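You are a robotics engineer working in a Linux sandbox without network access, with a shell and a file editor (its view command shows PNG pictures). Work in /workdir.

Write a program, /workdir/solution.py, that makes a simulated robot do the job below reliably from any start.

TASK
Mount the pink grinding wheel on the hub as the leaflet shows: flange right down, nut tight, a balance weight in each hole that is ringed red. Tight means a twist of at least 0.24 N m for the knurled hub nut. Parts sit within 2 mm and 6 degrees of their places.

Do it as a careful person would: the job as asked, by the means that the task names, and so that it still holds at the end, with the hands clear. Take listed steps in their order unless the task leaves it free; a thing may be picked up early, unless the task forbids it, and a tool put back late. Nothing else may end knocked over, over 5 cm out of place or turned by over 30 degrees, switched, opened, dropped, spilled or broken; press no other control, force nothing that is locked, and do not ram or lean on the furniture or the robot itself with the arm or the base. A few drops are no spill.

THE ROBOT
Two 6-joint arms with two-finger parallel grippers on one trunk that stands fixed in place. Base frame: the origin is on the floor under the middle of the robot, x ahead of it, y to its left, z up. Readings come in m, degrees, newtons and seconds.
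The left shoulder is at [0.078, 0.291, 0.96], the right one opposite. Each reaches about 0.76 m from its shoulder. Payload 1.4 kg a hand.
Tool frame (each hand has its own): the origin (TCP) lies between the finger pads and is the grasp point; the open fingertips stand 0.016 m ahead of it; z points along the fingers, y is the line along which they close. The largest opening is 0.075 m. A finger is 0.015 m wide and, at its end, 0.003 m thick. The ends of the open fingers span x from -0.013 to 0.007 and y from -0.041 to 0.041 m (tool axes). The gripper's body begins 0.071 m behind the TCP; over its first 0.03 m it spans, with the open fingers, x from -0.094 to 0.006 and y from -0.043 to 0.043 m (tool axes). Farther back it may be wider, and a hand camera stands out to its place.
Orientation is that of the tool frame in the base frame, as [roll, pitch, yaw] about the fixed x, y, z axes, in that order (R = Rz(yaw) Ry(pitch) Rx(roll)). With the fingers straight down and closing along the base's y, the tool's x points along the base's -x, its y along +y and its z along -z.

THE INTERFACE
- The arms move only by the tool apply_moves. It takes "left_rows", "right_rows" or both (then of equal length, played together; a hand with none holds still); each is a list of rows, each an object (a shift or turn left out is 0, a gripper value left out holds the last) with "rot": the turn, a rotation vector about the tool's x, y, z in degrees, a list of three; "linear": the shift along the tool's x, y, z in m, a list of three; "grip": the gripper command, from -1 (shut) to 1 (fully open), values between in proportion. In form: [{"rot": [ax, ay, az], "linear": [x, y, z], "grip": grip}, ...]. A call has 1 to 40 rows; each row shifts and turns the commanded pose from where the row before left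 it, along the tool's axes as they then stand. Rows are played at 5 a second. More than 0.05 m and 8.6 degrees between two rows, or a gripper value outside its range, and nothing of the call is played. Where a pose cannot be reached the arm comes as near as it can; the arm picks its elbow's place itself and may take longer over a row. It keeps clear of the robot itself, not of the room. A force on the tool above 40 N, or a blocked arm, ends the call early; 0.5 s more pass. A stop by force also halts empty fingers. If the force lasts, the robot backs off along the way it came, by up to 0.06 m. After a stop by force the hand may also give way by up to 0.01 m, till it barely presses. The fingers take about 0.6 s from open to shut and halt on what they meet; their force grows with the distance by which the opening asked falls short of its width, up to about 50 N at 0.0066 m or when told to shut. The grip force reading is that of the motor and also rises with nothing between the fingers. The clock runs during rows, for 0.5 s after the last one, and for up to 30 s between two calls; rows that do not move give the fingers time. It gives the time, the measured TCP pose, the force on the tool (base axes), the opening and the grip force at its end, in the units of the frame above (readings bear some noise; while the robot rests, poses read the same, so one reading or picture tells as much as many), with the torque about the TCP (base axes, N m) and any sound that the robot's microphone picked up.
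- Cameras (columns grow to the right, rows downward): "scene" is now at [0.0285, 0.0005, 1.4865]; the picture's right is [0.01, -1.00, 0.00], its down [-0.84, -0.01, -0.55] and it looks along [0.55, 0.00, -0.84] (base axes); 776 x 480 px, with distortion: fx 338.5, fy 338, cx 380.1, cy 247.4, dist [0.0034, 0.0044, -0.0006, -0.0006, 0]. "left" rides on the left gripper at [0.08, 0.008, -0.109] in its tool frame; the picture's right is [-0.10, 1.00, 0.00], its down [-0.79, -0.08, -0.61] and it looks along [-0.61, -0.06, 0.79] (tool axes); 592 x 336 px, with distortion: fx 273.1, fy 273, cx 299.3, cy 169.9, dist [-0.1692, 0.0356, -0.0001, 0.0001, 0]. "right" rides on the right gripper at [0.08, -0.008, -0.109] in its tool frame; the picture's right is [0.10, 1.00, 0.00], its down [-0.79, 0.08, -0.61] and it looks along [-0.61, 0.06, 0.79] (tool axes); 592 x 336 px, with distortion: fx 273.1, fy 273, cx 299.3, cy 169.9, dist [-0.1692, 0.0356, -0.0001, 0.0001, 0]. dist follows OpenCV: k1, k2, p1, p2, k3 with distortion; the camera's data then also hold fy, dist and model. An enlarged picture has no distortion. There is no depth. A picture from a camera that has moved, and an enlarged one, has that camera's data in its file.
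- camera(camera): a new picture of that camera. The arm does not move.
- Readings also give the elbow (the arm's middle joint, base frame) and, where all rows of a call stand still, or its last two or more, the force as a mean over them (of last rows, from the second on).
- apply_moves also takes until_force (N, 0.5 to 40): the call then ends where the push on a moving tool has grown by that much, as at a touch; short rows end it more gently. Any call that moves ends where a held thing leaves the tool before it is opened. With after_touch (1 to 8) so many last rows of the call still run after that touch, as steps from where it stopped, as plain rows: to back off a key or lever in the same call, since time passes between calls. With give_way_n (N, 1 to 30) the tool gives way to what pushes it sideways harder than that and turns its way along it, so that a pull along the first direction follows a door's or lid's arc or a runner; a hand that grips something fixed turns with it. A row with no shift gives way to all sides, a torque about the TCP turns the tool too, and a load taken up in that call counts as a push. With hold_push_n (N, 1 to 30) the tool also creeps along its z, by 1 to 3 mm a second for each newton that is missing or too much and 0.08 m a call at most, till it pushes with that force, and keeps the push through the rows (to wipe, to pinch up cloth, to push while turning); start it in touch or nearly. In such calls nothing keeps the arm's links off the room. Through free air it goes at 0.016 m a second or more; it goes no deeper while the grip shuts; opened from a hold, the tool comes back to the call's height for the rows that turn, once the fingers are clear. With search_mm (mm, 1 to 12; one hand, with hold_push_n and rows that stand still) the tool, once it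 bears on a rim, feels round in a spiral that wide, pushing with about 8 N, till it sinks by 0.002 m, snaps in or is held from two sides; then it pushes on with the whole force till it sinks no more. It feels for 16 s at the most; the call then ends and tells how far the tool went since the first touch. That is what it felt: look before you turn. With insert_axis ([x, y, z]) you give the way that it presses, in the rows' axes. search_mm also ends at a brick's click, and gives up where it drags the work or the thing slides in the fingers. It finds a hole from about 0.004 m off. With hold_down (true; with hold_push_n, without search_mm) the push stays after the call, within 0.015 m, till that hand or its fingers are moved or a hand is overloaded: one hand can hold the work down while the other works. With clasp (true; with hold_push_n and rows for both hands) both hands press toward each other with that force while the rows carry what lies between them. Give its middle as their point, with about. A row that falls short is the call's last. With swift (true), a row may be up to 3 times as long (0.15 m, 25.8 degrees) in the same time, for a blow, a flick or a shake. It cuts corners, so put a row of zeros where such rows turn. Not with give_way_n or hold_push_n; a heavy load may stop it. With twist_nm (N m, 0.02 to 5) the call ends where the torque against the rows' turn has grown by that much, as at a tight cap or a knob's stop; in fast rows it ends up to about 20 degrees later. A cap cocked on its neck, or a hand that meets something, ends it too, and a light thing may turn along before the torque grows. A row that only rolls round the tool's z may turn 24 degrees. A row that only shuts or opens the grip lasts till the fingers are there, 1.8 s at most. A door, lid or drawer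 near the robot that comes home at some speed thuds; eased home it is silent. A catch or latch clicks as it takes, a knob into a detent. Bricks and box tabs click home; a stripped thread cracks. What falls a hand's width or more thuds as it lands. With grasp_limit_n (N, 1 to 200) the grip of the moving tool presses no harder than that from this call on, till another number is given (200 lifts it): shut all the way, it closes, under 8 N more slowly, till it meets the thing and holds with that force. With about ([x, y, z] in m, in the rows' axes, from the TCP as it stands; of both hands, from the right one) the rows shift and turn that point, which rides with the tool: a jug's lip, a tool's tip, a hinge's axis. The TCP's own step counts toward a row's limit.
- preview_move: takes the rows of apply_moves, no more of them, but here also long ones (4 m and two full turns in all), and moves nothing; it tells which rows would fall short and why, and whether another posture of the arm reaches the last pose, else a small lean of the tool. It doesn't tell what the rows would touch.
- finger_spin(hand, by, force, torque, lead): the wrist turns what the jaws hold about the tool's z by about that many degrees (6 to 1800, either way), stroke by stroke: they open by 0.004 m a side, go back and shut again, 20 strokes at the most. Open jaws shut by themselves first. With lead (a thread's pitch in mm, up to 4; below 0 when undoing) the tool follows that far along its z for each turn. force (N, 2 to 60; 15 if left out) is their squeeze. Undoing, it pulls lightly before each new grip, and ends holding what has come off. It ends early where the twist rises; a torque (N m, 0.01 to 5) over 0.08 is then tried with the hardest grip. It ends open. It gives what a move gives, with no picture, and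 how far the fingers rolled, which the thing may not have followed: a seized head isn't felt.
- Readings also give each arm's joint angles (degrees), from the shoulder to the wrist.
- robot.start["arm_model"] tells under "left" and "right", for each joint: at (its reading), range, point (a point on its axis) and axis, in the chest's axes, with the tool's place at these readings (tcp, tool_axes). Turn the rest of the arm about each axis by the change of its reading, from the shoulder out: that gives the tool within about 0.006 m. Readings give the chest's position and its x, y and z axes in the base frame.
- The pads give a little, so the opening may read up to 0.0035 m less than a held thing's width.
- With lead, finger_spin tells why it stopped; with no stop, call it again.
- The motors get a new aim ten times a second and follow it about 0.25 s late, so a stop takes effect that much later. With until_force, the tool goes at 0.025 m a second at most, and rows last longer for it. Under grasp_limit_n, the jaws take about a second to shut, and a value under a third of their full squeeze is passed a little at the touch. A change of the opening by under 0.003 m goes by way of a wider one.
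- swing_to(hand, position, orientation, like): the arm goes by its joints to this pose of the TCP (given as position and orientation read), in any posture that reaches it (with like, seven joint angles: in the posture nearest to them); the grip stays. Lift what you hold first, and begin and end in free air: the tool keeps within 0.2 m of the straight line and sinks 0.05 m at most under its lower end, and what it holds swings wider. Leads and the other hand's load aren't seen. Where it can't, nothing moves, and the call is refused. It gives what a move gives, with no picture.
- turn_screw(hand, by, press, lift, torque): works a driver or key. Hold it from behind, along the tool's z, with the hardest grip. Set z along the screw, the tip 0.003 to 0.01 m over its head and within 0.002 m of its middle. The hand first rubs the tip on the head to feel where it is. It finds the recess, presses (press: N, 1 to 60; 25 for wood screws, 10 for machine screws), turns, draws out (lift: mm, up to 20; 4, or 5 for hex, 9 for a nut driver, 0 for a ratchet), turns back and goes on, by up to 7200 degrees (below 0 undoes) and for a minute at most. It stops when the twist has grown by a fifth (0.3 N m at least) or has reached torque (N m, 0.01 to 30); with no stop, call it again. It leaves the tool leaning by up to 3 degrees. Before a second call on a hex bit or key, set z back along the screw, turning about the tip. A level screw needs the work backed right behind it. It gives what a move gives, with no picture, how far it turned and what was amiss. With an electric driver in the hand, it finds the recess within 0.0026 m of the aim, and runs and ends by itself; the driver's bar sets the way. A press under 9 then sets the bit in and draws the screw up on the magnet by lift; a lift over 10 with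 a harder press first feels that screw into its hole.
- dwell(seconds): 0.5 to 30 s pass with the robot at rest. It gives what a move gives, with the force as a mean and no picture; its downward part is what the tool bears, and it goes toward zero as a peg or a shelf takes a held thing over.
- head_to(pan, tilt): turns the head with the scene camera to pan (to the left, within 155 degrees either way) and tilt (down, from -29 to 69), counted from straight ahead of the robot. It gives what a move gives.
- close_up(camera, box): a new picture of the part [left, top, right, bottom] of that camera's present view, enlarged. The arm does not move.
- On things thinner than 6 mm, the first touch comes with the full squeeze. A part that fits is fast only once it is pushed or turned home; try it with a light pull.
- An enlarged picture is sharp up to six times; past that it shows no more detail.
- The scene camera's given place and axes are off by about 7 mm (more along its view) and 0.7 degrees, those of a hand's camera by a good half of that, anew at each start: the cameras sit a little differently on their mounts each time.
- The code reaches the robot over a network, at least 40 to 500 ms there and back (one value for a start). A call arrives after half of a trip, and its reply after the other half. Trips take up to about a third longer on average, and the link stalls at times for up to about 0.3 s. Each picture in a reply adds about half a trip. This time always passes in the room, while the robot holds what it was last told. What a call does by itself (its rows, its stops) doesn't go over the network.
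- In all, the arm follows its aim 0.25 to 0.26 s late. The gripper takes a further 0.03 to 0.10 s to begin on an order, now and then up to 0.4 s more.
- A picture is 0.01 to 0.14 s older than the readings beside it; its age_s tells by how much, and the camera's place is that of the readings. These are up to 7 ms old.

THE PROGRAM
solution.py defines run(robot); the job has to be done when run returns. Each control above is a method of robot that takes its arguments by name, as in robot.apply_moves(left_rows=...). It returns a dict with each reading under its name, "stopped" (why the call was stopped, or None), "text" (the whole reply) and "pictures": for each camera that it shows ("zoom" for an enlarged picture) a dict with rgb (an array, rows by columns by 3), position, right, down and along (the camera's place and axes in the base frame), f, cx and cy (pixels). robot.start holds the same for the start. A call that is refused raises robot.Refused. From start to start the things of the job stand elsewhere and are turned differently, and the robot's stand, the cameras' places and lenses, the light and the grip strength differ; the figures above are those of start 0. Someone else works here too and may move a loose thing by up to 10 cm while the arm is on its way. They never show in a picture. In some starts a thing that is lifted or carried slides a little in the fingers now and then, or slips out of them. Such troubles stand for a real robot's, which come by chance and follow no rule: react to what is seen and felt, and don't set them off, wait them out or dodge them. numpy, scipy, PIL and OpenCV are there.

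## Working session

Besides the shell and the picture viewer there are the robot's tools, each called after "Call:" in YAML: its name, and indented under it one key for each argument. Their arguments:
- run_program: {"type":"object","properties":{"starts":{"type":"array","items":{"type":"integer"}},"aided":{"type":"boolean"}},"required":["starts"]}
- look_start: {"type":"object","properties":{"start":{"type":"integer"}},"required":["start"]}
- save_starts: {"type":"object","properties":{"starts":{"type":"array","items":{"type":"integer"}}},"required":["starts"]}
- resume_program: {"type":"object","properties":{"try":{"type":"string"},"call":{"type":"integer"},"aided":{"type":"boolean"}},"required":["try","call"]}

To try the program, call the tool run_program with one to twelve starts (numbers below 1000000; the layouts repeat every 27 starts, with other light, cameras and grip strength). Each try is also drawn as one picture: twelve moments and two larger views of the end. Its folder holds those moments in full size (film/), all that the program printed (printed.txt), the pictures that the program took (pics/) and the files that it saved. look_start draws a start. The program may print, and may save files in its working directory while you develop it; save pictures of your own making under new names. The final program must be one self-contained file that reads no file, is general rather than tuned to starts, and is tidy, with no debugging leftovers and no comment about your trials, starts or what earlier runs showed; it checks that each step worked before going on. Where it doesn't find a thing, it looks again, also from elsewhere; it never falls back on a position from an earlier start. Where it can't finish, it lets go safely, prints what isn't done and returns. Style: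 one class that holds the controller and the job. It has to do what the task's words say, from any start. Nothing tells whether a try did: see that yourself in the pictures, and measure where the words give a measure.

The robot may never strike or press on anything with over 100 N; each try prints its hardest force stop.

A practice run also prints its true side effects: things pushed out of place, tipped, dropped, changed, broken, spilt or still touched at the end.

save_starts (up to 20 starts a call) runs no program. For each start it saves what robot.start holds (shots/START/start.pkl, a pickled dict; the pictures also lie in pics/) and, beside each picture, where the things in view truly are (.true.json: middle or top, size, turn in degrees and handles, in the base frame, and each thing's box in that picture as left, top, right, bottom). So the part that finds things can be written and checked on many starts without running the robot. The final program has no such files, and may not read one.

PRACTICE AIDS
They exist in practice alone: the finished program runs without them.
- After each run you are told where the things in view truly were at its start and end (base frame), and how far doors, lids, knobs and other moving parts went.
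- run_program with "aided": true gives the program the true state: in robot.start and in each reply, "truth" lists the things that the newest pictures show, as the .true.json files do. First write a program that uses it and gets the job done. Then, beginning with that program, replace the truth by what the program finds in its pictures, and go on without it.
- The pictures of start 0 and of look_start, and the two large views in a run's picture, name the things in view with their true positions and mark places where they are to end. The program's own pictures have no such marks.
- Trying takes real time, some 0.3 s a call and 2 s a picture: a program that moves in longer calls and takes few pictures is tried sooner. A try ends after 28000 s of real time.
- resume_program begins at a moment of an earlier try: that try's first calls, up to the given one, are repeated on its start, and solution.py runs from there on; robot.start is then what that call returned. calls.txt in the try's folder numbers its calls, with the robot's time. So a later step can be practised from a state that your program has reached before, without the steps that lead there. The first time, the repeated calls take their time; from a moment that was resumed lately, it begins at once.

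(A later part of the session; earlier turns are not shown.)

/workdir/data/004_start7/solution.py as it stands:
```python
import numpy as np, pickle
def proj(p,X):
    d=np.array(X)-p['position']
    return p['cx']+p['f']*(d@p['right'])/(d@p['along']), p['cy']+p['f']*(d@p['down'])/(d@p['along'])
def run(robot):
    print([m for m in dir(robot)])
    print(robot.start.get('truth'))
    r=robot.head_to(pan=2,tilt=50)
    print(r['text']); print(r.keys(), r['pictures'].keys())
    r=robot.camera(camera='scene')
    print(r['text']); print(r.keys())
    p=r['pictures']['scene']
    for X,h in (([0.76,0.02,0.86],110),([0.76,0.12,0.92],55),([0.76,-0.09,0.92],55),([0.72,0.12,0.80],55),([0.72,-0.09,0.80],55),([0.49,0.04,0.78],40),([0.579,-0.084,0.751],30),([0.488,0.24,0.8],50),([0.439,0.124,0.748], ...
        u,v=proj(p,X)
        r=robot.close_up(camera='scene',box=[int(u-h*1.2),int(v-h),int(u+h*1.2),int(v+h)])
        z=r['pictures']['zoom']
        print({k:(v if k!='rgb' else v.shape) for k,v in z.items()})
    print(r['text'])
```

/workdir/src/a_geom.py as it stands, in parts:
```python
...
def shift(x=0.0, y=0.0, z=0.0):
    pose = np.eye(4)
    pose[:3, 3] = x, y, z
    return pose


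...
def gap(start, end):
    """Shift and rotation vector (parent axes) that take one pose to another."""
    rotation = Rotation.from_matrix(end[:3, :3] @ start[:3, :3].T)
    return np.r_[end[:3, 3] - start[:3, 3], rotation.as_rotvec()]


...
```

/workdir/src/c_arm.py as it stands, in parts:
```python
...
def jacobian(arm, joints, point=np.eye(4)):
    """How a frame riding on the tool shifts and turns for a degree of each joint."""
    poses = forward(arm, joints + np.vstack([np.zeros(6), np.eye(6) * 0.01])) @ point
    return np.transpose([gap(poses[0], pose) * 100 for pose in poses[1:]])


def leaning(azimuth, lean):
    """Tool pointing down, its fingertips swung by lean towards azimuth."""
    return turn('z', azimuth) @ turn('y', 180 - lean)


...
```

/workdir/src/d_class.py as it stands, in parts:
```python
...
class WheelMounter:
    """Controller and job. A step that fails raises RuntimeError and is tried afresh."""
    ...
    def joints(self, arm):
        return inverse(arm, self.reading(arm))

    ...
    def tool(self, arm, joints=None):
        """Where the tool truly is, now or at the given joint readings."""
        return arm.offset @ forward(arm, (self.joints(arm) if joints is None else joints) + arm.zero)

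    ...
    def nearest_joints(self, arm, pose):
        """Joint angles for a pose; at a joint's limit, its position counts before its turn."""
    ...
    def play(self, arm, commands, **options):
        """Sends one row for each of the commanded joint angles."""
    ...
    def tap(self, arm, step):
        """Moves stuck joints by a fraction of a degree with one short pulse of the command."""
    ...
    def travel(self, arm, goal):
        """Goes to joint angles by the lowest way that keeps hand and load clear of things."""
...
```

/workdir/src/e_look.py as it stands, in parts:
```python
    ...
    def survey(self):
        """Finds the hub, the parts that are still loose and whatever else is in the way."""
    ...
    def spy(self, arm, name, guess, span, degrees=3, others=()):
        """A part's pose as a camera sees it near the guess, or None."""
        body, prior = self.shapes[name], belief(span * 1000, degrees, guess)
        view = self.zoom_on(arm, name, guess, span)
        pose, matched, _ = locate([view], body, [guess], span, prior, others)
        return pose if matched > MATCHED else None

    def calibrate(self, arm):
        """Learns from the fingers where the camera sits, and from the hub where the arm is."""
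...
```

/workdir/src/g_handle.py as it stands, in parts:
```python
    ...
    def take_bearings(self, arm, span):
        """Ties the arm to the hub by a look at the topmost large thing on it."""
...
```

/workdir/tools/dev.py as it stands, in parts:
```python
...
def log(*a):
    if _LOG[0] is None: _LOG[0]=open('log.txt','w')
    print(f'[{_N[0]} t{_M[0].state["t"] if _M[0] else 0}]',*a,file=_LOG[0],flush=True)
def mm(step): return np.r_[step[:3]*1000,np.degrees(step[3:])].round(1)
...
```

```bash
cd /workdir && cat src/e_look.py src/f_plan.py src/g_handle.py; cat /tmp/e.py
```

```text
    # ------------------------------------------------------------ looking

    def zoom(self, arm, middle, radius):
        """Enlarged view of a ball around middle, by an arm's camera or (None) the scene's."""
        whole = dict(arm.lens, pose=self.tool(arm) @ arm.lens['pose']) if arm else self.scene
        size = np.array(whole['rgb'].shape[1::-1])
        depth = max((middle - whole['pose'][:3, 3]) @ whole['pose'][:3, 2], 0.05)
        half = size * np.clip(radius * whole['f'] / depth / size[1], 1 / 12, 0.48)
        centre = np.clip(project(whole, middle), half, size - half)
        box = np.r_[centre - half, centre + half].round().astype(int).tolist()
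        picture = self.robot.close_up(camera=arm.name if arm else 'scene', box=box)
        view = dict(picture['pictures']['zoom'], pose=whole['pose'])
        view['fingers'] = np.zeros(view['rgb'].shape[:2], np.uint8)
        for hand in [arm] if arm else self.arms:
            for piece in hand_pieces(self.opening(hand))[:-2 if arm else None]:
                view['fingers'] |= patch(view, project(view, carry(self.tool(hand), piece)))
        return view

    def zoom_on(self, arm, name, pose, span):
        points = carry(pose, part_points(self.shapes[name]))
        middle = (points.min(0) + points.max(0)) / 2
        return self.zoom(arm, middle, norm(points - middle, axis=1).max() + span)

    def overview(self, pan=0):
        """Parks the arms and pictures the part of the bench that they can reach."""
        for arm in self.arms:
            self.park(arm)
        self.state = self.robot.head_to(pan=pan, tilt=55)
        self.scene = as_view(self.robot.camera(camera='scene')['pictures']['scene'])
        return self.zoom(None, np.array([0.5, 0.05, self.bench]), 0.3)

    def restings(self, name):
        """Poses in which a part may rest over a point of the bench, the usual ones first."""
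        spins = turn('z', np.arange(0, 360, 12))
        return dict(
            hub=[[turn('z', 180)]],
            wheel=[shift(z=0.074) @ spins[:15] @ turn('y', 90), [shift(z=0.008)]],
            flange=[spins[:4]],
            nut=[[np.eye(4)]],
            weight=[[np.eye(4)], spins @ shift(-0.014, 0, 0.006) @ turn('y', 90)])[kind(name)]

    def examine(self, name, view, pixel):
        """Fits a part at a spot of the overview: its pose and the share of edges matched."""
        _, _, height, span = CUES[kind(name)]
        body, spot = self.shapes[name], on_level(view, pixel, self.bench + height)
        close = self.zoom(None, spot, 1.9 * span)
        prior = belief((30, 30, 4) if span < 0.02 else 30, (1.5, 1.5, 30))
        fits = []
        for restings in self.restings(name):
            guesses = [shift(*spot[:2], self.bench) @ resting for resting in restings]
            cradled = name == 'wheel' and tilt(guesses[0]) > 45
            others = [(CRADLE, shift(*guesses[0][:3, 3]))] if cradled else []
            pose, matched, _ = locate([close], body, guesses, span, prior, others)
            if body['mark']:
                pose = face_mark(close, body, pose)
                pose, matched, _ = refine([close], body, pose, upright(pose), prior)
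            fits.append((pose, matched))
        return max(fits, key=lambda fit: fit[1])

    def find(self, name, view):
        """Looks for a part among the blobs of its colour that nothing known explains."""
        colour, radius, _, _ = CUES[kind(name)]
        values = tint(view, colour) * ~self.leaflet(view)
        for other, pose in self.poses.items():
            values *= ~patch(view, project(view, carry(pose, part_points(self.shapes[other]))))
        for pixel in spots(values, radius * view['f'] / 0.85, 4):
            pose, matched = self.examine(name, view, pixel)
            if matched > MATCHED:
                self.poses[name] = pose
                return True
        return False

    @staticmethod
    def leaflet(view):
        """Mask of the white card that stands behind the work."""
        white = tint(view, WHITE, 3)[:len(view['rgb']) // 2]
        cards = [patch(view, card) for card in regions(white > 0.7 * np.percentile(white, 99), 3)]
        return np.any([card for card in cards if card.sum() > max(map(np.sum, cards)) / 3], 0)

    def survey(self):
        """Finds the hub, the parts that are still loose and whatever else is in the way."""
        self.poses = {name: pose for name, pose in self.poses.items()
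                      if name in ('hub', *self.mounted)}
        for pan in (0, 20, -20):
            view = self.overview(pan)
            for name in self.shapes:
                if name not in self.poses and self.find(name, view) and name == 'hub':
                    self.bench = self.poses['hub'][2, 3]
            if len(self.poses) == len(self.shapes):
                break
        card = self.leaflet(view)
        foot = [(u, np.flatnonzero(card[:, u])[-1]) for u in np.flatnonzero(card.any(0))[::20]]
        self.clutter = [(x + 0.025 + height / 3, y, 0.03, self.bench + height + 0.04)
                        for x, y, _ in on_level(view, foot, self.bench)
                        for height in (0, 0.08, 0.16, 0.24)]
        for block in regions((tint(view, YELLOW, 2) > 0.22) & ~card, 15)[:1]:
            self.clutter += [(x, y, 0.004, z)
                             for x, y, z in on_level(view, block[::9], self.bench + 0.022)]
        if 'wheel' in self.poses and tilt(self.poses['wheel']) > 45:
            self.cradle = self.poses['wheel']
        self.clutter += [(x, y, 0.028, self.bench + 0.044) for x, y, _ in
                         carry(self.cradle, [(0, y, 0) for y in (-0.05, -0.017, 0.017, 0.05)])]

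    def spy(self, arm, name, guess, span, degrees=3, others=()):
        """A part's pose as a camera sees it near the guess, or None."""
        body, prior = self.shapes[name], belief(span * 1000, degrees, guess)
        view = self.zoom_on(arm, name, guess, span)
        pose, matched, _ = locate([view], body, [guess], span, prior, others)
        return pose if matched > MATCHED else None

    def calibrate(self, arm):
        """Learns from the fingers where the camera sits, and from the hub where the arm is."""
        self.grip(arm, 0.075)
        hub = self.poses['hub']
        azimuths, leans = np.meshgrid(np.arange(-90, 91, 5), (20, 30, 40))
        poses = shift(*hub[:3, 3] + (0, 0, 0.06)) @ leaning(azimuths, leans) @ shift(0.03, 0, -0.17)
        options = self.joints_for(arm, poses).reshape(-1, 6)
        for roll in (-30, 30):
            goal = options[(np.minimum(margin(options), 15) - abs(options[:, 5] - roll)).argmax()]
            self.travel(arm, goal)
            if not arm.sightings:
                self.find_fingers(arm)
            seen = self.spy(arm, 'hub', hub, 0.05, 6)
            seen = seen if seen is None else self.spy(arm, 'hub', seen, 0.005, 6)
            if seen is not None:
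                self.reconcile(arm, seen, hub)
        if not arm.sightings:
            raise RuntimeError(f'the {arm.name} camera does not find the hub')

    def find_fingers(self, arm):
        tool = self.tool(arm)
        view = self.zoom(arm, carry(tool, (-0.01, 0, -0.01)), 0.036)
        view.pop('fingers')
        seen, matched, _ = locate([view], finger_shape(self.opening(arm)), [tool], 0.025,
                                  belief(10, 0.1))
        if matched < MATCHED:
            raise RuntimeError(f'the {arm.name} camera does not show its fingers')
        arm.lens['pose'] = inv(seen) @ view['pose']

    def reconcile(self, arm, seen, known):
        """Fits the arm's joint zeros and place to all its sightings of things known."""
        arm.sightings.append((self.joints(arm), inv(self.tool(arm)) @ seen, known))
        scale = 1 / np.r_[[0.002] * 3, np.radians([0.6] * 3)]

        def misfit(x):
            return np.concatenate([x[:6] / 2, x[6:] / 0.015] + [
                gap(shift(*x[6:]) @ forward(arm, joints + x[:6]) @ relative, pose) * scale
                for joints, relative, pose in arm.sightings])

        best = least_squares(misfit, np.zeros(9)).x
        arm.zero, arm.offset = best[:6], shift(*best[6:])

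    # ------------------------------------------------------------ planning

    def awkwardness(self, arm, name, poses, rise):
        """Cost of working at tool poses: near joint limits or near other things."""
        stations = np.array([poses, poses @ shift(z=-0.035), shift(z=rise) @ poses])
        joints = self.joints_for(arm, stations)
        spare = margin(joints).min(0)
        costs, near = np.exp((8 - spare) / 3.5), spare > -15
        if near.any():
            points = hand_points(OPENINGS[kind(name)])
            slack = np.clip(0.15 * (norm(points, axis=1) - 0.04), 0, 0.012)
            room = self.room(arm, joints[:, near], points, name, slack).min(0)
            costs[near] += (np.exp((0.004 - room) / 0.002)
                            + ((joints[0, near, 4:] / (70, 120)) ** 2).sum(1))
        return costs

    def plan(self, name, start, end, keyed):
        """Cheapest way to carry a part: cost, arm, grasp, and the part's pose at the end.

        Unless keyed, the part may end at any turn about its axis.
        """
        options, lean_costs = grasps(name)
        plans = []
        if name == 'wheel':    # unless it hangs straight down it swivels in the fingers
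            lean_costs = lean_costs + (norm((start @ options - start)[..., :2, 3], axis=2) / 0.012) ** 2
        for arm in self.arms:
            taking = self.awkwardness(arm, name, start @ options, 0.05)
            giving = self.awkwardness(arm, name, end @ options, 0.05)
            costs = taking + lean_costs + (giving if keyed else giving.min(0))
            i, j = np.unravel_index(costs.argmin(), costs.shape)
            last = options[i if keyed else giving[:, j].argmin(), j]
            plans.append((costs[i, j], arm, options[i, j], end @ last @ inv(options[i, j])))
        return min(plans, key=lambda plan: plan[0])

    def seat(self, name):
        if kind(name) == 'weight':
            x, y = self.ringed[PARTS.index(name) - 3]
            return self.poses['flange'] @ shift(x / 1000, y / 1000, SEATS['weight'] - SEATS['flange'])
        return self.poses['hub'] @ shift(z=SEATS[name])

    # ------------------------------------------------------------ handling

    def look_again(self, arm, name, span):
        """Updates a loose part's pose from the hand's camera."""
        pose = self.poses[name]
        others = [(CRADLE, shift(*pose[:3, 3]))] if name == 'wheel' and tilt(pose) > 45 else []
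        pose = self.spy(arm, name, pose, span, 1.5, others)
        if pose is None:
            raise RuntimeError(f'the {name} is not where it was')
        self.poses[name] = pose
        return pose

    def pick(self, arm, name, grasp):
        for other in self.arms:
            if other is not arm:
                self.park(other)
        self.grip(arm, 0.075)
        short = grasp @ shift(z=-0.035)
        lookout = shift(z=0.02) @ self.poses[name] @ short
        edge_on = name == 'wheel'    # from the grasp itself its face does not show
        if edge_on:
            lookout = shift(z=0.03) @ lookout @ shift(y=-0.09 * np.sign(lookout[0, 1]))
        self.travel(arm, self.nearest_joints(arm, lookout))
        pose = self.look_again(arm, name, 0.02)
        self.grip(arm, OPENINGS[kind(name)])
        self.straight(arm, pose @ short)
        self.settle(arm, pose @ short, across=2.5, upward=5, angle=1.5)
        pose = pose if edge_on else self.look_again(arm, name, 0.006)
        self.straight(arm, pose @ grasp @ shift(z=-0.001))
        for _ in range(2):
            pose = pose if edge_on else self.look_again(arm, name, 0.004)
            self.settle(arm, pose @ grasp, across=1.5 if edge_on else 0.7)
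        self.grip(arm, 0)
        if abs(self.opening(arm) + 0.001 - WIDTHS[kind(name)]) > 0.003:
            raise RuntimeError(f'the fingers missed the {name}')
        arm.held, arm.hold = name, inv(self.tool(arm)) @ pose
        above = shift(z=0.055) @ self.tool(arm)
        self.straight(arm, above)
        self.straight(arm, above)

    def take_bearings(self, arm, span):
        """Ties the arm to the hub by a look at the topmost large thing on it."""
        name = [name for name in ('hub', *self.mounted) if name in ('hub', 'wheel', 'flange')][-1]
        others = [(self.shapes[other], self.poses[other])
                  for other in ('hub', *self.mounted) if other != name]
        if arm.held:
            others.append((self.shapes[arm.held], self.tool(arm) @ arm.hold))
        seen = self.spy(arm, name, self.poses[name], span, 1.5, others)
        if seen is None:
            raise RuntimeError(f'the {arm.name} camera does not find the {name}')
        arm.offset = self.poses[name] @ inv(seen) @ arm.offset

    def check_hold(self, arm, span):
        """Finds how the part now lies in the fingers."""
        name, tool = arm.held, self.tool(arm)
        guess = tool @ arm.hold
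        views = [self.zoom_on(None if name == 'wheel' else arm, name, guess, span)]
        prior = belief((span * 1000, 1.5, span * 1000), (3, 8, 3), tool)
        pose, matched, _ = locate(views, self.shapes[name], [guess], span, prior)
        if matched < MATCHED:
            raise RuntimeError(f'the {name} does not show in the fingers')
        arm.hold = inv(tool) @ pose

    def hover(self, arm, goal, across):
        """Brings the held part to a pose over the hub, to within millimetres as seen."""
        self.straight(arm, goal @ inv(arm.hold))
        for span in (0.015, 0.005, 0.004, 0.004, 0.004):
            self.take_bearings(arm, span)
            self.check_hold(arm, span)
            error = gap(self.tool(arm) @ arm.hold, goal) * 1000
            if norm(error[:2]) < 1.5 * across and abs(error[2]) < 2.5:
                return
            if norm(error[:3]) > 6 or norm(error[3:]) > 60:
                self.straight(arm, goal @ inv(arm.hold))
            self.settle(arm, goal, arm.hold, across)

    def release(self, arm):
        name, arm.held = arm.held, None
        self.poses[name] = self.tool(arm) @ arm.hold
        self.grip(arm, OPENINGS[kind(name)])
        arm.doubt[:, 0, 0] += 1
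        self.straight(arm, self.tool(arm) @ shift(z=-0.045))

KEEP=True
def run(robot):
    m=WheelMounter(robot);m.survey()
    for a in m.arms:
        m.calibrate(a);m.park(a)
    checkpoint(m,'cal')
    c,a,G,E=m.plan('wheel',m.poses['wheel'],m.seat('wheel'),False);log(c,a.name)
    free=a.sag.copy()
    m.pick(a,'wheel',G);truth(m,a.name,['wheel'])
    m.travel(a,m.nearest_joints(a,shift(z=.12)@E@G))
    m.hover(a,shift(z=.07)@E,1.5);truth(m,a.name,['wheel'])
    checkpoint(m,'over')
    m.hover(a,shift(z=.02)@E,.8);truth(m,a.name,['wheel'])
    m.straight(a,shift(z=-.004)@E@inv(a.hold),.15,False);truth(m,a.name,['wheel'])
    a.sag=free;m.glide(a,m.joints(a)+free,.1);truth(m,a.name,['wheel'])
    m.release(a);truth(m,a.name,['wheel'])
    m.park(a);m.spy(None,'wheel',m.seat('wheel'),.01);checkpoint(m,'wheel')
```

```bash
cd /workdir && cat tools/dev.py tools/build.sh tools/lib.py tools/plan_test.py
```

```text
# ======== dev hooks
import pickle,time,traceback,os
np.set_printoptions(precision=2,suppress=True,linewidth=200)
_LOG=[None];_N=[0];_M=[None];_FITS=[]
def log(*a):
    if _LOG[0] is None: _LOG[0]=open('log.txt','w')
    print(f'[{_N[0]} t{_M[0].state["t"] if _M[0] else 0}]',*a,file=_LOG[0],flush=True)
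def mm(step): return np.r_[step[:3]*1000,np.degrees(step[3:])].round(1)
class _Count:
    def __init__(s,r): s.r=r;s.start=r.start;s.Refused=r.Refused
    def __getattr__(s,n):
        def f(**k):
            _N[0]+=1
            r=getattr(s.r,n)(**k)
            extra=[l for l in r.get('text','').split('\n') if l and not l.startswith(('t:','left_','right_','chest','head pan','left joints','right joints'))]
            if extra and n not in('close_up','camera'): log('TEXT',n,extra)
            if r.get('truth'): s.truth=r['truth']
            return r
        return f
_init=WheelMounter.__init__
def _i(self,robot):
    _LOG[0]=None;_N[0]=0;_init(self,_Count(robot));_M[0]=self
WheelMounter.__init__=_i
_locate=locate
def locate(views,body,guesses,span,prior,others=()):
    r=_locate(views,body,guesses,span,prior,others)
    nm=([k for k,v in _M[0].shapes.items() if v is body]+['x'])[0].split()[-1]
    log('  fit',nm,'q %.2f'%r[1],'d',mm(gap(guesses[0],r[0])),'at',(r[0][:3,3]*1000).round(1),'tilt %.1f'%tilt(r[0]))
    ims=[]
    for v in views:
        im=v['rgb'][...,::-1].copy()
        for P,c in((guesses[0],(255,0,255)),(r[0],(0,255,0))):
            for u,w in outline(v,body,P,others)[1][::(3 if c[0] else 1)]:
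                if 0<=u<im.shape[1]-1 and 0<=w<im.shape[0]-1: im[int(w):int(w)+2,int(u):int(u)+2]=c
        ims.append(cv2.resize(im,(592,336)) if len(views)>1 else im)
    cv2.imwrite('fit%04d_%s.jpg'%(_N[0],nm),np.hstack(ims))
    if KEEP: pickle.dump(([{k:x for k,x in v.items() if k not in('toned','edges')} for v in views],body,guesses,span,prior,others),open('fit%04d_%s.pkl'%(_N[0],nm),'wb'))
    return r
KEEP=False
def _wrap(name,after=None,before=None):
    f=getattr(WheelMounter,name,None)
    if f is None: return
    def g(self,*a,**k):
        b=before(self,*a,**k) if before else None
        r=f(self,*a,**k)
        if after: after(self,r,b,*a,**k)
        return r
    setattr(WheelMounter,name,g)
_wrap('tap',lambda s,r,b,arm,step:log('    tap',step,'got',s.joints(arm)-b),lambda s,arm,step:s.joints(arm))
_wrap('follow',lambda s,r,b,arm,path,*a,**k:log('    follow',arm.name[0],len(np.atleast_2d(path)),s.joints(arm).round(0),'err',s.joints(arm)-np.atleast_2d(path)[-1],'sag',arm.sag.round(1),'lag',arm.lag.round(1)))
_wrap('settle',lambda s,r,b,arm,goal,point=np.eye(4),*a,**k:log('  settle',r,_N[0]-b,'calls, left',mm(gap(s.tool(arm)@point,goal))),lambda *a,**k:_N[0])
_wrap('grip',lambda s,r,b,arm,*a,**k:log('  grip',a,s.opening(arm),s.state[arm.name+'_grasp_force']))
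_wrap('reconcile',lambda s,r,b,arm,*a:log('  reconcile',arm.zero,arm.offset[:3,3]*1000,'res',[mm(gap(s.tool(arm,q)@x,p)) for q,x,p in arm.sightings]))
for _n in('survey','calibrate','pick','place','mount','screw','recover','restage','verify'):
    _wrap(_n,None,lambda s,*a,_n=_n,**k:log(_n.upper(),[getattr(x,'name',x) for x in a if not isinstance(x,np.ndarray)]))
def checkpoint(m,tag):
    pickle.dump({k:v for k,v in m.__dict__.items() if k not in('robot','state')},open(f'cp_{tag}.pkl','wb'));log('CHECKPOINT',tag)
def restore(robot,path,n=0):
    m=WheelMounter.__new__(WheelMounter);m.__dict__=pickle.load(open(path,'rb'));m.robot=_Count(robot);m.state=robot.start;_M[0]=m;_N[0]=n;return m
def truth(m,cam='scene',names=('wheel','flange','nut','weight')):
    r=m.robot.camera(camera=cam);t=r.get('truth') or []
    t=t['things'] if isinstance(t,dict) else t
    for x in t:
        if x['name'].split()[-1] in names: log('TRUTH',x['name'],x['centre'],'yaw',x['yaw'],'tilt',x['tilt'])
#!/bin/bash
# build.sh            -> final solution.py
# build.sh dev [e.py] -> with logging hooks (and an experiment's run())
cd /workdir
if [ "$1" = dev ]; then cat src/*.py tools/dev.py $2 > solution.py; else cat src/*.py > solution.py; fi
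python3 -c "import ast;ast.parse(open('solution.py').read())"
import glob,pickle,sys
exec(''.join(open(f).read() for f in sorted(glob.glob('/workdir/src/*.py'))))
np.set_printoptions(precision=2,suppress=True,linewidth=170)
def mkview(p,frame=np.eye(4)):
    v=dict(p);T=np.eye(4);T[:3]=np.c_[p['right'],p['down'],p['along'],p['position']];v['pose']=frame@T;return v
def overlay(view,items,sc=2):
    im=cv2.resize(view['rgb'][...,::-1],None,fx=sc,fy=sc,interpolation=cv2.INTER_CUBIC)
    for body,pose,others,col in items:
        for u,v in outline(view,body,pose,others)[1]:
            if abs(u)<1e4 and abs(v)<1e4: cv2.circle(im,(int((u+.5)*sc),int((v+.5)*sc)),1,col,-1)
    return im
exec(open('/workdir/tools/lib.py').read())
sys.path.insert(0,'/workdir/tools');from lay import layout
def make(s):
    L=layout(s);m=WheelMounter(SimpleNamespace(start=pickle.load(open(f'/workdir/shots/{s}/start.pkl','rb'))));m.bench=.74
    at=lambda c:shift(c[0],c[1],.74)
    m.poses={'hub':at(L['hub'])@turn('z',L['block_yaw']-90),'wheel':shift(*L['wheel'])@turn('z',L['wheel_yaw']+90)@turn('y',90),'flange':at(L['flange'])@turn('z',L['flange_yaw']-90),'nut':at(L['nut'])}
    for n,w in zip(PARTS[3:],L['weights']): m.poses[n]=at(w)
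    m.clutter=[(x,y,.028,.784) for x,y,_ in carry(m.poses['wheel'],[(0,y,0) for y in(-.05,-.017,.017,.05)])]+[(L['block'][0],L['block'][1]+d,.026,.762) for d in(-.025,0,.025)]
    x0=max(L['hub'][0]+.13,L['flange'][0]+.08,L['wheel'][0]+.1)
    m.clutter+=[(x0+.025+h/3,L['hub'][1]+y,.03,.78+h) for y in np.arange(-.2,.3,.04) for h in(0,.08,.16,.24)]
    m.ringed=[FLANGE_HOLES[3],FLANGE_HOLES[6]]
    return m
if __name__=='__main__':
  for s in range(27):
    try: m=make(s)
    except KeyError as e: print(s,'missing',e);continue
    out=[]
    for n in PARTS:
        if n not in m.poses: continue
        c,a,G,E=m.plan(n,m.poses[n],m.seat(n),n=='flange')
        q1,q2=m.joints_for(a,m.poses[n]@G),m.joints_for(a,E@G)
        out.append('%s %s c%-5.3g m%3d/%3d '%(kind(n)[:2],a.name[0],c,margin(q1),margin(q2))+(str(q2[3:].astype(int)) if n=='wheel' else 'l%d'%(180-tilt(G))))
        m.poses[n]=m.seat(n)
    print(s,' | '.join(out))
```

```bash
cd /workdir && ls runs/017_start0 runs/017_start0/film | head -120; tail -60 runs/017_start0/log.txt; cat tools/lay.py
```

```text
runs/017_start0:
calls.txt
cp_cal.pkl
cp_over.pkl
cp_wheel.pkl
film
film.png
fit0006_hub.jpg
fit0006_hub.pkl
fit0007_hub.jpg
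fit0007_hub.pkl
fit0008_wheel.jpg
fit0008_wheel.pkl
fit0009_flange.jpg
fit0009_flange.pkl
fit0010_nut.jpg
fit0010_nut.pkl
fit0011_nut.jpg
fit0011_nut.pkl
fit0012_nut.jpg
fit0012_nut.pkl
fit0013_weight.jpg
fit0013_weight.pkl
fit0014_weight.jpg
fit0014_weight.pkl
fit0017_x.jpg
fit0017_x.pkl
fit0018_hub.jpg
fit0018_hub.pkl
fit0019_hub.jpg
fit0019_hub.pkl
fit0021_hub.jpg
fit0021_hub.pkl
fit0022_hub.jpg
fit0022_hub.pkl
fit0026_x.jpg
fit0026_x.pkl
fit0027_hub.jpg
fit0027_hub.pkl
fit0028_hub.jpg
fit0028_hub.pkl
fit0030_hub.jpg
fit0030_hub.pkl
fit0031_hub.jpg
fit0031_hub.pkl
fit0035_wheel.jpg
fit0035_wheel.pkl
fit0049_hub.jpg
fit0049_hub.pkl
fit0050_wheel.jpg
fit0050_wheel.pkl
fit0056_hub.jpg
fit0056_hub.pkl
fit0057_wheel.jpg
fit0057_wheel.pkl
fit0061_hub.jpg
fit0061_hub.pkl
fit0062_wheel.jpg
fit0062_wheel.pkl
fit0065_hub.jpg
fit0065_hub.pkl
fit0066_wheel.jpg
fit0066_wheel.pkl
fit0070_hub.jpg
fit0070_hub.pkl
fit0071_wheel.jpg
fit0071_wheel.pkl
fit0081_wheel.jpg
fit0081_wheel.pkl
log.txt
pics
printed.txt
solution.py

runs/017_start0/film:
00_0s.png
01_8s.png
02_16s.png
03_29s.png
04_37s.png
05_49s.png
06_54s.png
07_70s.png
08_76s.png
09_89s.png
10_94s.png
11_101s.png
[31 t31.8]   reconcile [-0.61 -0.11  0.83  1.35  0.17 -0.24] [ 2.72 -4.96 -6.69] res [array([ 0.4, -0.8,  1.3, -0.3, -0.1,  0.1]), array([-0.3,  0.7, -1.4,  0.1, -0. , -0. ])]
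[32 t36.9]     follow r 1 [-50.  -7.  86.  79.   1.  -0.] err [ 0.28 -1.81  1.11 -1.4   0.59 -0.02] sag [-0.2  0.5 -0.5  0.3 -0.   0. ] lag [0.6 1.  1.9 2.2 1.6 1.5]
[32 t36.9] CHECKPOINT cal
[32 t36.9] 14.080558582983848 left
[32 t36.9] PICK ['left', 'wheel']
[33 t38.0]   grip (0.075,) 0.0749 0.0
[34 t41.6]     follow l 1 [   8.   -6.  140.   29.   39. -111.] err [ 0.46 -0.4   0.57  1.11 -0.49  1.03] sag [-0.2  0.2 -0.3 -0.1  0.4 -0.6] lag [0.4 0.9 0.7 2.1 1.5 1.8]
[35 t41.6]   fit wheel q 0.81 d [-7.3  0.9  0.  -0.2  0.5 -0.5] at [446.7 203.6 802.5] tilt 90.7
[36 t42.9]   grip (0.036,) 0.0361 0.1
[37 t45.6]     follow l 3 [  12.   19.  123.   25.   42. -104.] err [-0.14 -0.11  0.19  0.51  0.72  0.42] sag [-0.2  0.3 -0.4 -0.4  0.1 -0.8] lag [0.5 0.9 0.8 1.8 1.2 1.6]
[38 t47.0]     tap [ 0.23  0.    0.   -0.72 -0.61  0.  ] got [-0.05 -0.07 -0.06 -0.88 -0.34 -0.05]
[38 t47.0]   settle True 1 calls, left [ 0.   1.8 -1.7  0.2  0.7  0.5]
[39 t48.6]     follow l 1 [   8.   24.  124.   14.   41. -111.] err [-0.13  0.11 -0.3  -0.58  0.07 -1.24] sag [-0.1  0.2 -0.3 -0.1  0.1 -0.3] lag [0.4 0.9 1.  1.6 1.2 1.1]
[40 t49.7]     follow l 1 [   8.   24.  124.   15.   41. -111.] err [-0.   -0.05 -0.02 -0.63 -0.1  -0.68] sag [-0.1  0.2 -0.3  0.2  0.1  0. ] lag [0.4 0.9 1.  1.8 1.2 1.3]
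[41 t51.1]     tap [-0.09  0.    0.    0.67 -0.41  0.66] got [-0.19 -0.04  0.05  0.77 -0.4   0.78]
[41 t51.1]   settle True 2 calls, left [ 0.7  0.7 -0.1 -0.4 -0.4  0.2]
[41 t51.1]   settle True 0 calls, left [ 0.7  0.7 -0.1 -0.4 -0.4  0.2]
[42 t52.4]   grip (0,) 0.0158 50.1
[43 t54.2]     follow l 2 [   8.   17.  121.   28.   38. -110.] err [ 0.03  1.55  1.46  0.15 -2.39  0.03] sag [-0.1 -1.1 -1.6  0.   0.1  0. ] lag [0.4 1.1 1.1 1.8 1.2 1.3]
[44 t55.7]     follow l 1 [   8.   16.  119.   28.   37. -110.] err [ 0.11  0.81 -0.47  0.32 -2.72  0.09] sag [-0.1 -1.9 -1.2  0.   2.3  0. ] lag [0.4 1.1 1.  1.8 1.4 1.3]
[45 t55.7] TRUTH pink grinding wheel [0.453, 0.216, 0.857] yaw -65.0 tilt 89
[47 t67.2]     follow l 3 [-56.  47. 112. -69. -78.  91.] err [-0.29 -0.47  0.12  2.11  2.25  0.66] sag [ 0.2 -1.5 -1.3 -2.   0.3 -0.6] lag [0.4 1.1 1.  1.9 1.5 1.3]
[48 t69.0]     follow l 2 [-55.  57. 109. -79. -80.  92.] err [ 0.02 -0.52 -0.41  1.36 -0.34 -0.02] sag [ 0.1 -1.  -0.9 -3.3  0.6 -0.6] lag [0.4 1.1 1.  1.9 1.5 1.3]
[49 t69.0]   fit hub q 0.82 d [-6.5  2.3  1.7 -0.7 -0.1 -0.1] at [493.2  44.6 732.4] tilt 0.8
[50 t69.0]   fit wheel q 0.85 d [ 1.7  0.9  1.1 -0.8 -0.4  0. ] at [509.4  38.7 873.1] tilt 179.9
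[51 t70.5]     follow l 1 [-56.  56. 112. -80. -80.  89.] err [ 0.28  0.62 -0.07  0.35 -0.23 -2.13] sag [-0.1 -1.2 -0.8 -3.7  0.8  0.9] lag [0.5 1.2 1.1 1.9 1.5 0.8]
[52 t71.6]     follow l 1 [-56.  57. 112. -83. -80.  92.] err [-0.06  0.23 -0.   -1.39  0.25  0.5 ] sag [-0.1 -1.2 -0.8 -2.4  0.8  0.5] lag [0.5 1.2 1.1 1.9 1.5 0.7]
[53 t73.0]     tap [-0.19  0.    0.   -0.19  0.29  0.88] got [-0.26  0.   -0.03 -0.24  0.75  0.95]
[54 t74.3]     tap [ 0.07  0.    0.    0.05 -0.48  0.  ] got [-0.11 -0.1  -0.04  0.5  -0.51  0.06]
[55 t75.7]     tap [ 0.17  0.    0.    0.   -0.08  0.  ] got [ 0.05 -0.03  0.06 -0.05 -0.05  0.32]
[55 t75.7]   settle True 4 calls, left [ 0.6  0.8 -0.2 -0.6  0.2  0.3]
[56 t75.7]   fit hub q 0.81 d [-1.3 -4.   1.  -0.  -0.1 -0.6] at [498.4  38.3 731.7] tilt 0.1
[57 t75.7]   fit wheel q 0.87 d [-0.7  0.4 -1.3  0.4  0.2 -0. ] at [500.2  46.1 868.6] tilt 179.1
[58 t77.3]     tap [-0.28  0.   -0.42 -0.3   0.04  0.  ] got [-0.26 -0.02 -0.03  0.14  0.23 -0.19]
[59 t78.7]     tap [ 0.    0.   -0.21 -0.67  0.    0.  ] got [-0.15 -0.04 -0.19  0.21 -0.05 -0.38]
[60 t80.1]     tap [ 0.14  0.    0.   -0.79  0.    0.  ] got [ 0.12  0.18 -0.06 -0.67  0.02  0.44]
[60 t80.1]   settle True 3 calls, left [ 0.2  0.1  1.4 -0.5  0.2  0.2]
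[61 t80.1]   fit hub q 0.81 d [ 0.2  0.2 -0.2 -0.  -0.  -0. ] at [500.   42.5 730.6] tilt 0.2
[62 t80.1]   fit wheel q 0.85 d [ 0.1  0.   0.1  0.   0.1 -0. ] at [499.6  42.2 869.6] tilt 179.6
[63 t80.1] TRUTH pink grinding wheel [0.501, 0.049, 0.879] yaw 66.0 tilt 1
[63 t80.1] CHECKPOINT over
[64 t82.2]     follow l 2 [-57.  66. 106. -82. -80.  90.] err [-0.02  0.41 -0.58  0.25  0.18  1.36] sag [-0.1 -1.5 -0.3 -2.4  0.6 -0.6] lag [0.5 1.2 1.  1.9 1.5 0.8]
[65 t82.2]   fit hub q 0.72 d [-0.9  2.4 -1.   0.2  0.2  0.5] at [498.9  44.7 729.7] tilt 0.4
[66 t82.2]   fit wheel q 0.79 d [ 0.8 -0.6 -0.4  0.2  0.2 -0. ] at [502.2  37.9 820. ] tilt 178.5
[67 t83.7]     follow l 1 [-57.  66. 106. -84. -81.  90.] err [-0.   -0.05 -0.03 -0.91  0.25 -0.01] sag [-0.1 -1.5 -0.3 -1.5  0.4 -0.6] lag [0.5 1.2 1.  1.9 1.5 0.8]
[68 t84.8]     follow l 1 [-56.  65. 106. -82. -81.  88.] err [ 0.04 -0.2   0.01  1.08  0.05 -1.35] sag [-0.1 -1.5 -0.3 -2.2  0.4 -0.6] lag [0.5 1.2 1.  1.5 1.5 0.8]
[69 t86.2]     tap [ 0.    0.    0.   -0.26 -0.41  0.  ] got [-0.05  0.22 -0.11 -0.79 -0.35  0.07]
[69 t86.2]   settle True 3 calls, left [-0.3  0.4  0.4  0.8 -0.1 -1.1]
[70 t86.2]   fit hub q 0.69 d [ 0.7 -0.7  0.9  0.2 -0.3 -0.2] at [500.5  41.6 731.7] tilt 0.1
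[71 t86.2]   fit wheel q 0.77 d [-0.3  0.2 -0.   0.  -0.3  0. ] at [499.7  43.3 819.3] tilt 178.9
[72 t86.2] TRUTH pink grinding wheel [0.501, 0.05, 0.829] yaw 68.0 tilt 1
[73 t88.7]     follow l 1 [-57.  68. 104. -86. -81.  87.] err [-0.07 -1.88  0.14 -2.46 -0.03 -1.05] sag [-0.1 -1.5 -0.3 -2.2  0.4 -0.6] lag [0.5 1.2 1.  1.5 1.5 0.8]
[74 t88.7] TRUTH pink grinding wheel [0.504, 0.046, 0.826] yaw 67.0 tilt 5
[76 t90.3] TRUTH pink grinding wheel [0.504, 0.046, 0.826] yaw 67.0 tilt 5
[77 t92.0]   grip (0.036,) 0.0356 0.0
[78 t93.8]     follow l 2 [-63.  65. 108. -81. -86.  81.] err [-0.35 -1.02  0.6   5.14 -0.31 -3.98] sag [ 0.3  1.  -0.5 -3.7  0.5  3.6] lag [0.5 1.1 0.9 2.2 1.5 0.7]
[79 t93.8] TRUTH pink grinding wheel [0.502, 0.048, 0.819] yaw 66.0 tilt 12
[80 t100.7]     follow l 2 [50. -4. 85. 76. -0.  4.] err [ 0.01  0.63  0.13 -3.82 -0.13  3.69] sag [ 0.3  0.6 -0.6 -1.8  0.5  1.8] lag [0.5 1.3 1.  3.  1.6 2.1]
[81 t100.7]   fit wheel q 0.78 d [ 1.1 -1.4  8.2 12.1  3.5 -0. ] at [501.1  41.  809. ] tilt 12.6
[81 t100.7] CHECKPOINT wheel
import json,pickle,numpy as np
def layout(s):
    th={}
    for c in ('scene','left','right'):
        for t in json.load(open(f'/workdir/shots/{s}/pics/000_{c}.true.json'))['things']: th[(t['name'],tuple(t['centre']))]=t
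    o={'weights':[]}
    for (n,c),t in th.items():
        if n=='balance weight': o['weights'].append(np.array(c))
        for k,v in dict(wheel='pink grinding wheel',flange='wheel flange',nut='knurled hub nut',block='small beech block').items():
            if n==v: o[k]=np.array(c);o[k+'_yaw']=t['yaw']
    a=np.radians(o['block_yaw']+90);o['hub']=np.r_[o['block'][:2]+np.array([[np.cos(a),-np.sin(a)],[np.sin(a),np.cos(a)]])@[.058,.21],.74]
    return o
```

View /workdir/start0/pics/000_scene.png

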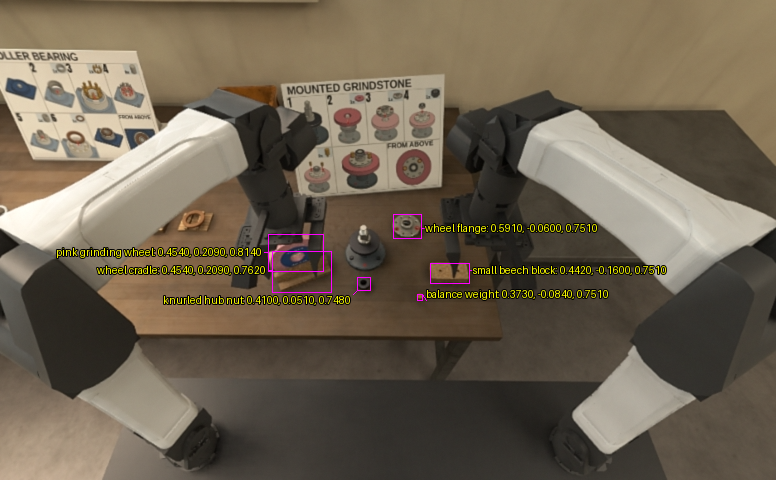

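View /workdir/runs/017_start0/film.png

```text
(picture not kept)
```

```bash
cd /workdir && python3 tools/m.py /tmp/a.png 2 1 runs/017_start0/fit0065_hub.jpg runs/017_start0/fit0066_wheel.jpg runs/017_start0/fit0071_wheel.jpg runs/017_start0/fit0081_wheel.jpg; tail -32 runs/017_start9/log.txt; cat tools/m.py
```

```text
[64 t98.9]   fit wheel q 0.70 d [-0.1 -0.4  0.5 -0.   0.1  0. ] at [500.1  35.2 831.6] tilt 0.6
[65 t101.3]     follow l 1 [-57.  67. 101. -79. -73.  87.] err [-0.   -0.04  0.06 -0.43 -0.03  0.05] sag [ 0.1 -0.9 -0.5 -2.   0.5  1.4] lag [0.3 1.3 1.3 1.3 1.3 1. ]
[66 t103.0]     tap [0.08 0.   0.   0.46 0.48 0.  ] got [ 0.15  0.03 -0.03  1.03  0.67 -0.08]
[66 t103.0]   settle True 2 calls, left [-0.7  0.1  1.2  0.3 -0.3 -0.7]
[67 t103.0]   fit hub q 0.69 d [-1.1 -0.2  0.1 -0.  -0.   0. ] at [500.2  33.5 743.4] tilt 0.5
[68 t103.0]   fit wheel q 0.70 d [ 0.   0.1 -0.1  0.  -0.1 -0. ] at [503.2  34.5 831.9] tilt 0.8
[69 t105.7]     tap [-0.22  0.    0.   -0.72 -0.46  0.  ] got [-0.28 -0.03 -0.   -0.3  -0.38 -0.08]
[69 t105.7]   settle True 1 calls, left [ 0.1  0.8  0.8  0.6 -0.  -0.8]
[70 t105.7]   fit hub q 0.71 d [ 0.8  0.1  0.2 -0.1  0.2 -0.2] at [502.1  33.8 743.5] tilt 0.6
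[71 t105.7]   fit wheel q 0.70 d [ 0.   0.   0.2 -0.1  0.2  0. ] at [500.2  33.4 832.6] tilt 1.1
[72 t108.5]     tap [ 0.18  0.    0.   -0.35  0.13  0.  ] got [ 0.05  0.07  0.02 -0.09  0.25  0.21]
[73 t110.2]     tap [ 0.13  0.    0.   -0.5  -0.06  0.  ] got [-0.03 -0.08  0.06 -1.01 -0.15 -0.02]
[74 t111.8]     tap [0.16 0.   0.   0.68 0.11 0.  ] got [ 0.26  0.05 -0.12  1.1   0.08 -0.08]
[74 t111.8]   settle True 3 calls, left [-0.6 -0.5  0.8  0.5 -0.1 -1. ]
[75 t111.8]   fit hub q 0.70 d [-1.1 -1.9  0.1  0.1 -0.1 -0.2] at [500.2  31.9 743.4] tilt 0.4
[76 t111.8]   fit wheel q 0.71 d [ 0.2  0.  -0.4 -0.  -0.1  0. ] at [503.3  37.  831.9] tilt 1.1
[77 t114.6]     tap [-0.39  0.    0.   -0.34 -0.1   0.79] got [-0.13 -0.01  0.04 -0.03 -0.13  0.4 ]
[78 t116.2]     tap [-0.27  0.    0.   -0.52  0.06  0.  ] got [-0.08  0.11 -0.07 -0.72  0.31 -0.05]
[79 t117.9]     tap [-0.19  0.    0.   -0.17 -0.26  0.  ] got [-0.31 -0.05  0.03 -0.33 -0.31 -0.16]
[80 t119.5]     tap [0.11 0.   0.   0.22 0.   0.  ] got [ 0.31 -0.11  0.04  0.42  0.02 -0.03]
[81 t121.2]     tap [-0.19  0.    0.    0.21  0.    0.  ] got [-0.26  0.06 -0.02 -0.03 -0.06  0.  ]
[81 t121.2]   settle True 5 calls, left [ 0.5  0.3  0.2  1.1  0.2 -1. ]
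[82 t121.2] TRUTH pink grinding wheel [0.5, 0.047, 0.831] yaw 128.0 tilt 1
[83 t123.9]     follow l 1 [-57.  70.  99. -83. -72.  89.] err [ 0.07 -1.56 -0.33 -1.28 -0.17  1.65] sag [ 0.1 -0.9 -0.5 -2.   0.5  1.4] lag [0.3 1.3 1.3 1.3 1.3 1. ]
[84 t123.9] TRUTH pink grinding wheel [0.503, 0.045, 0.825] yaw 127.0 tilt 2
[86 t126.1] TRUTH pink grinding wheel [0.503, 0.045, 0.825] yaw 127.0 tilt 2
[87 t128.0]   grip (0.036,) 0.0357 0.1
[88 t130.3]     follow l 2 [-63.  70. 103. -87. -78.  89.] err [-0.12  0.73  0.29 -1.04  0.13  0.11] sag [ 0.1 -0.6 -0.2  0.8  0.2  0.4] lag [0.3 1.4 1.3 1.2 1.3 1. ]
[89 t130.3] TRUTH pink grinding wheel [0.503, 0.049, 0.819] yaw 131.0 tilt 12
[90 t138.3]     follow l 2 [50. -6. 85. 80. -0.  0.] err [-0.09 -0.92 -0.26 -0.22 -0.41  0.48] sag [ 0.1 -0.2 -0.   0.9  0.4  0.1] lag [0.4 1.1 1.1 1.3 1.5 1.1]
[91 t138.3]   fit wheel q 0.25 d [ 0.8 -0.4  6.1  2.9 -0.4  0. ] at [502.   33.9 819.4] tilt 2.5
[91 t138.3] CHECKPOINT wheel
import sys,cv2,numpy as np
# usage: m.py out cols scale files...
out,cols,sc=sys.argv[1],int(sys.argv[2]),float(sys.argv[3])
import os
if os.path.exists(out): os.remove(out)
ims=[]
for f in sys.argv[4:]:
    im=cv2.imread(f); im=cv2.resize(im,None,fx=sc,fy=sc,interpolation=cv2.INTER_AREA if sc<1 else cv2.INTER_CUBIC)
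    cv2.putText(im,f.split('/')[-1][:-4],(3,14),0,0.45,(0,255,255),1)
    ims.append(im)
H=max(i.shape[0] for i in ims);W=max(i.shape[1] for i in ims)
rows=(len(ims)+cols-1)//cols
M=np.zeros((rows*H,cols*W,3),np.uint8)
for k,i in enumerate(ims): M[k//cols*H:k//cols*H+i.shape[0],k%cols*W:k%cols*W+i.shape[1]]=i
cv2.imwrite(out,M)
```

View /tmp/a.png

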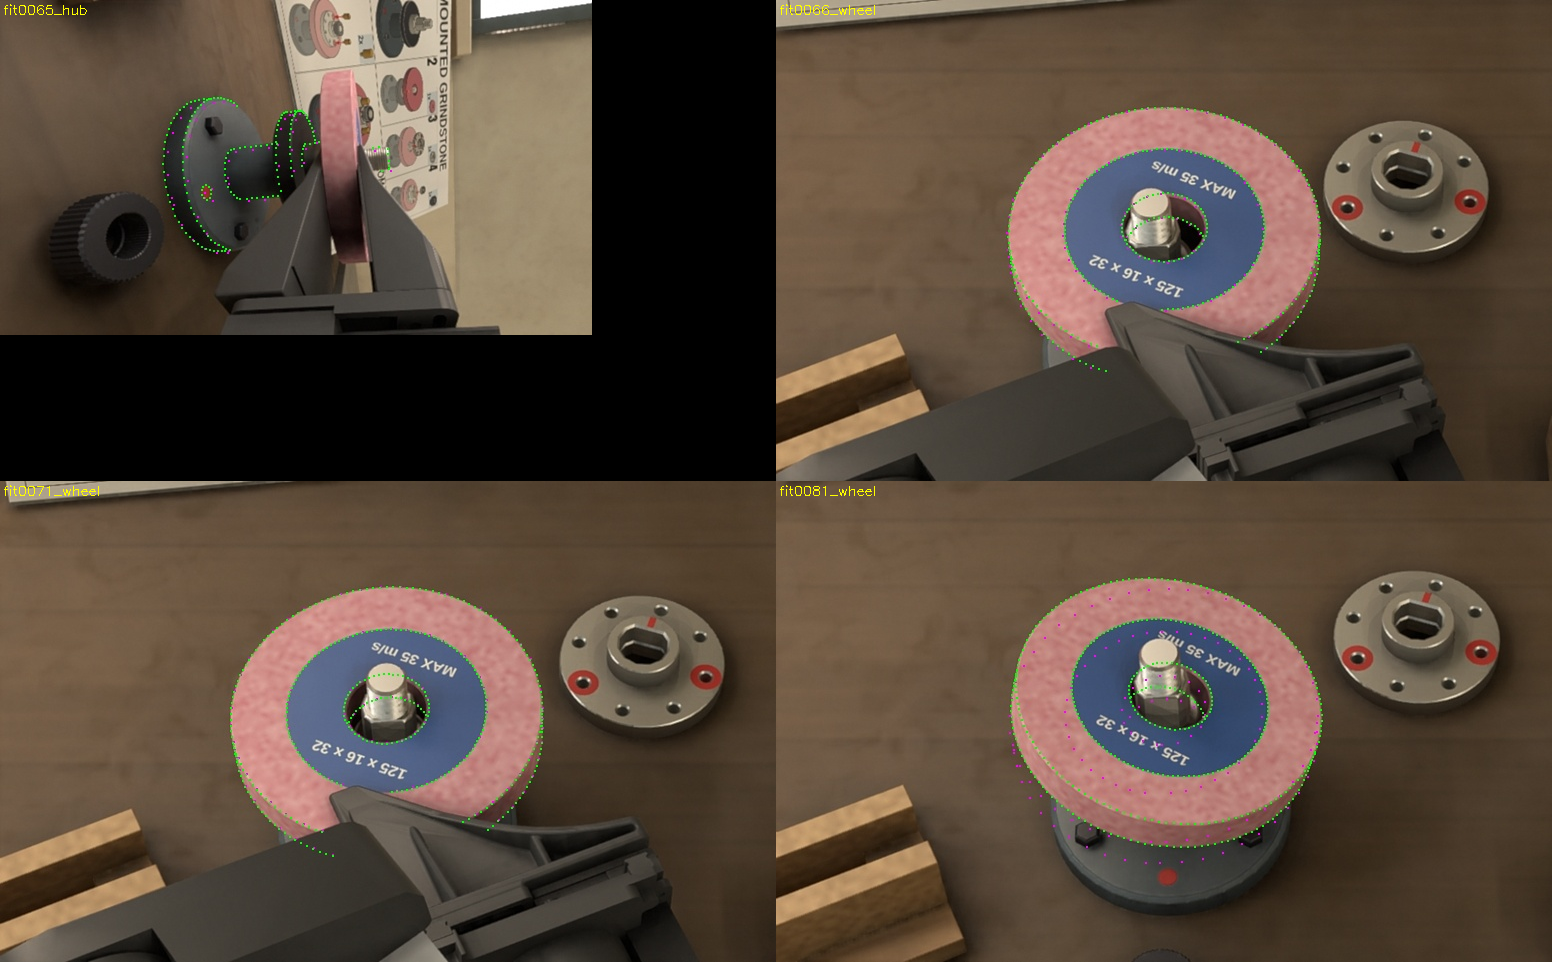

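```bash
cd /workdir && cp /tmp/e.py tools/e_wheel.py && mkdir -p data/cp && cp runs/017_start0/cp_cal.pkl data/cp/s0_cal.pkl && cp runs/017_start9/cp_cal.pkl data/cp/s9_cal.pkl && sed -n 28,36p runs/017_start0/calls.txt && cat > /tmp/e.py <<'E'

def run(robot):
    m=WheelMounter(robot);m.survey()
    a=m.arms[0];m.calibrate(a)
    hub=m.poses['hub']
    az=np.degrees(np.arctan2(*(hub[:2,3]-a.base[:2])[::-1]))
    P=shift(*hub[:3,3]+(0,0,.125))@leaning(az,20)@shift(0.01,0,-.03)
    m.travel(a,m.nearest_joints(a,P))
    m.take_bearings(a,.015);m.take_bearings(a,.005)
    q0=m.joints(a)
    def look(tag):
        seen=m.spy(a,'hub',hub,.006,1.5)
        T=m.tool(a);true=hub@inv(seen)@T
        J=jacobian(a,m.joints(a)+a.zero);W=np.array([1000,1000,1000,200,200,200.])
        d=np.linalg.solve((J*W[:,None]).T@(J*W[:,None])+np.eye(6)*.3,(J*W[:,None]).T@(gap(T,true)*W))
        log('PLAY',tag,'read',m.joints(a)-q0,'extra',d,'mm',mm(gap(T,true)))
    for j in (0,4,3):
        for s in (1,)*5+(-1,)*7+(1,)*2:
            m.tap(a,np.eye(6)[j]*s*(.12 if j==0 else .25));look(f'tap{j} {s}')
    for j in (0,4):
        rest=m.joints(a)+a.sag
        for s in(1,-1):
            rest=m.joints(a)+a.sag
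            for k in range(9):
                c=rest+np.eye(6)[j]*s*(a.lag[j]+(.12 if j==0 else .2)*k)
                m.play(a,np.linspace(a.command,c,5)[1:]);look(f'ramp{j} {s*k}')
E
tools/build.sh dev /tmp/e.py
```

```text
28 29.2 s close_up
29 31.8 s apply_moves
30 31.9 s close_up
31 32.0 s close_up
32 36.9 s apply_moves
33 38.0 s apply_moves
34 41.6 s apply_moves
35 41.6 s close_up
36 42.9 s apply_moves
```

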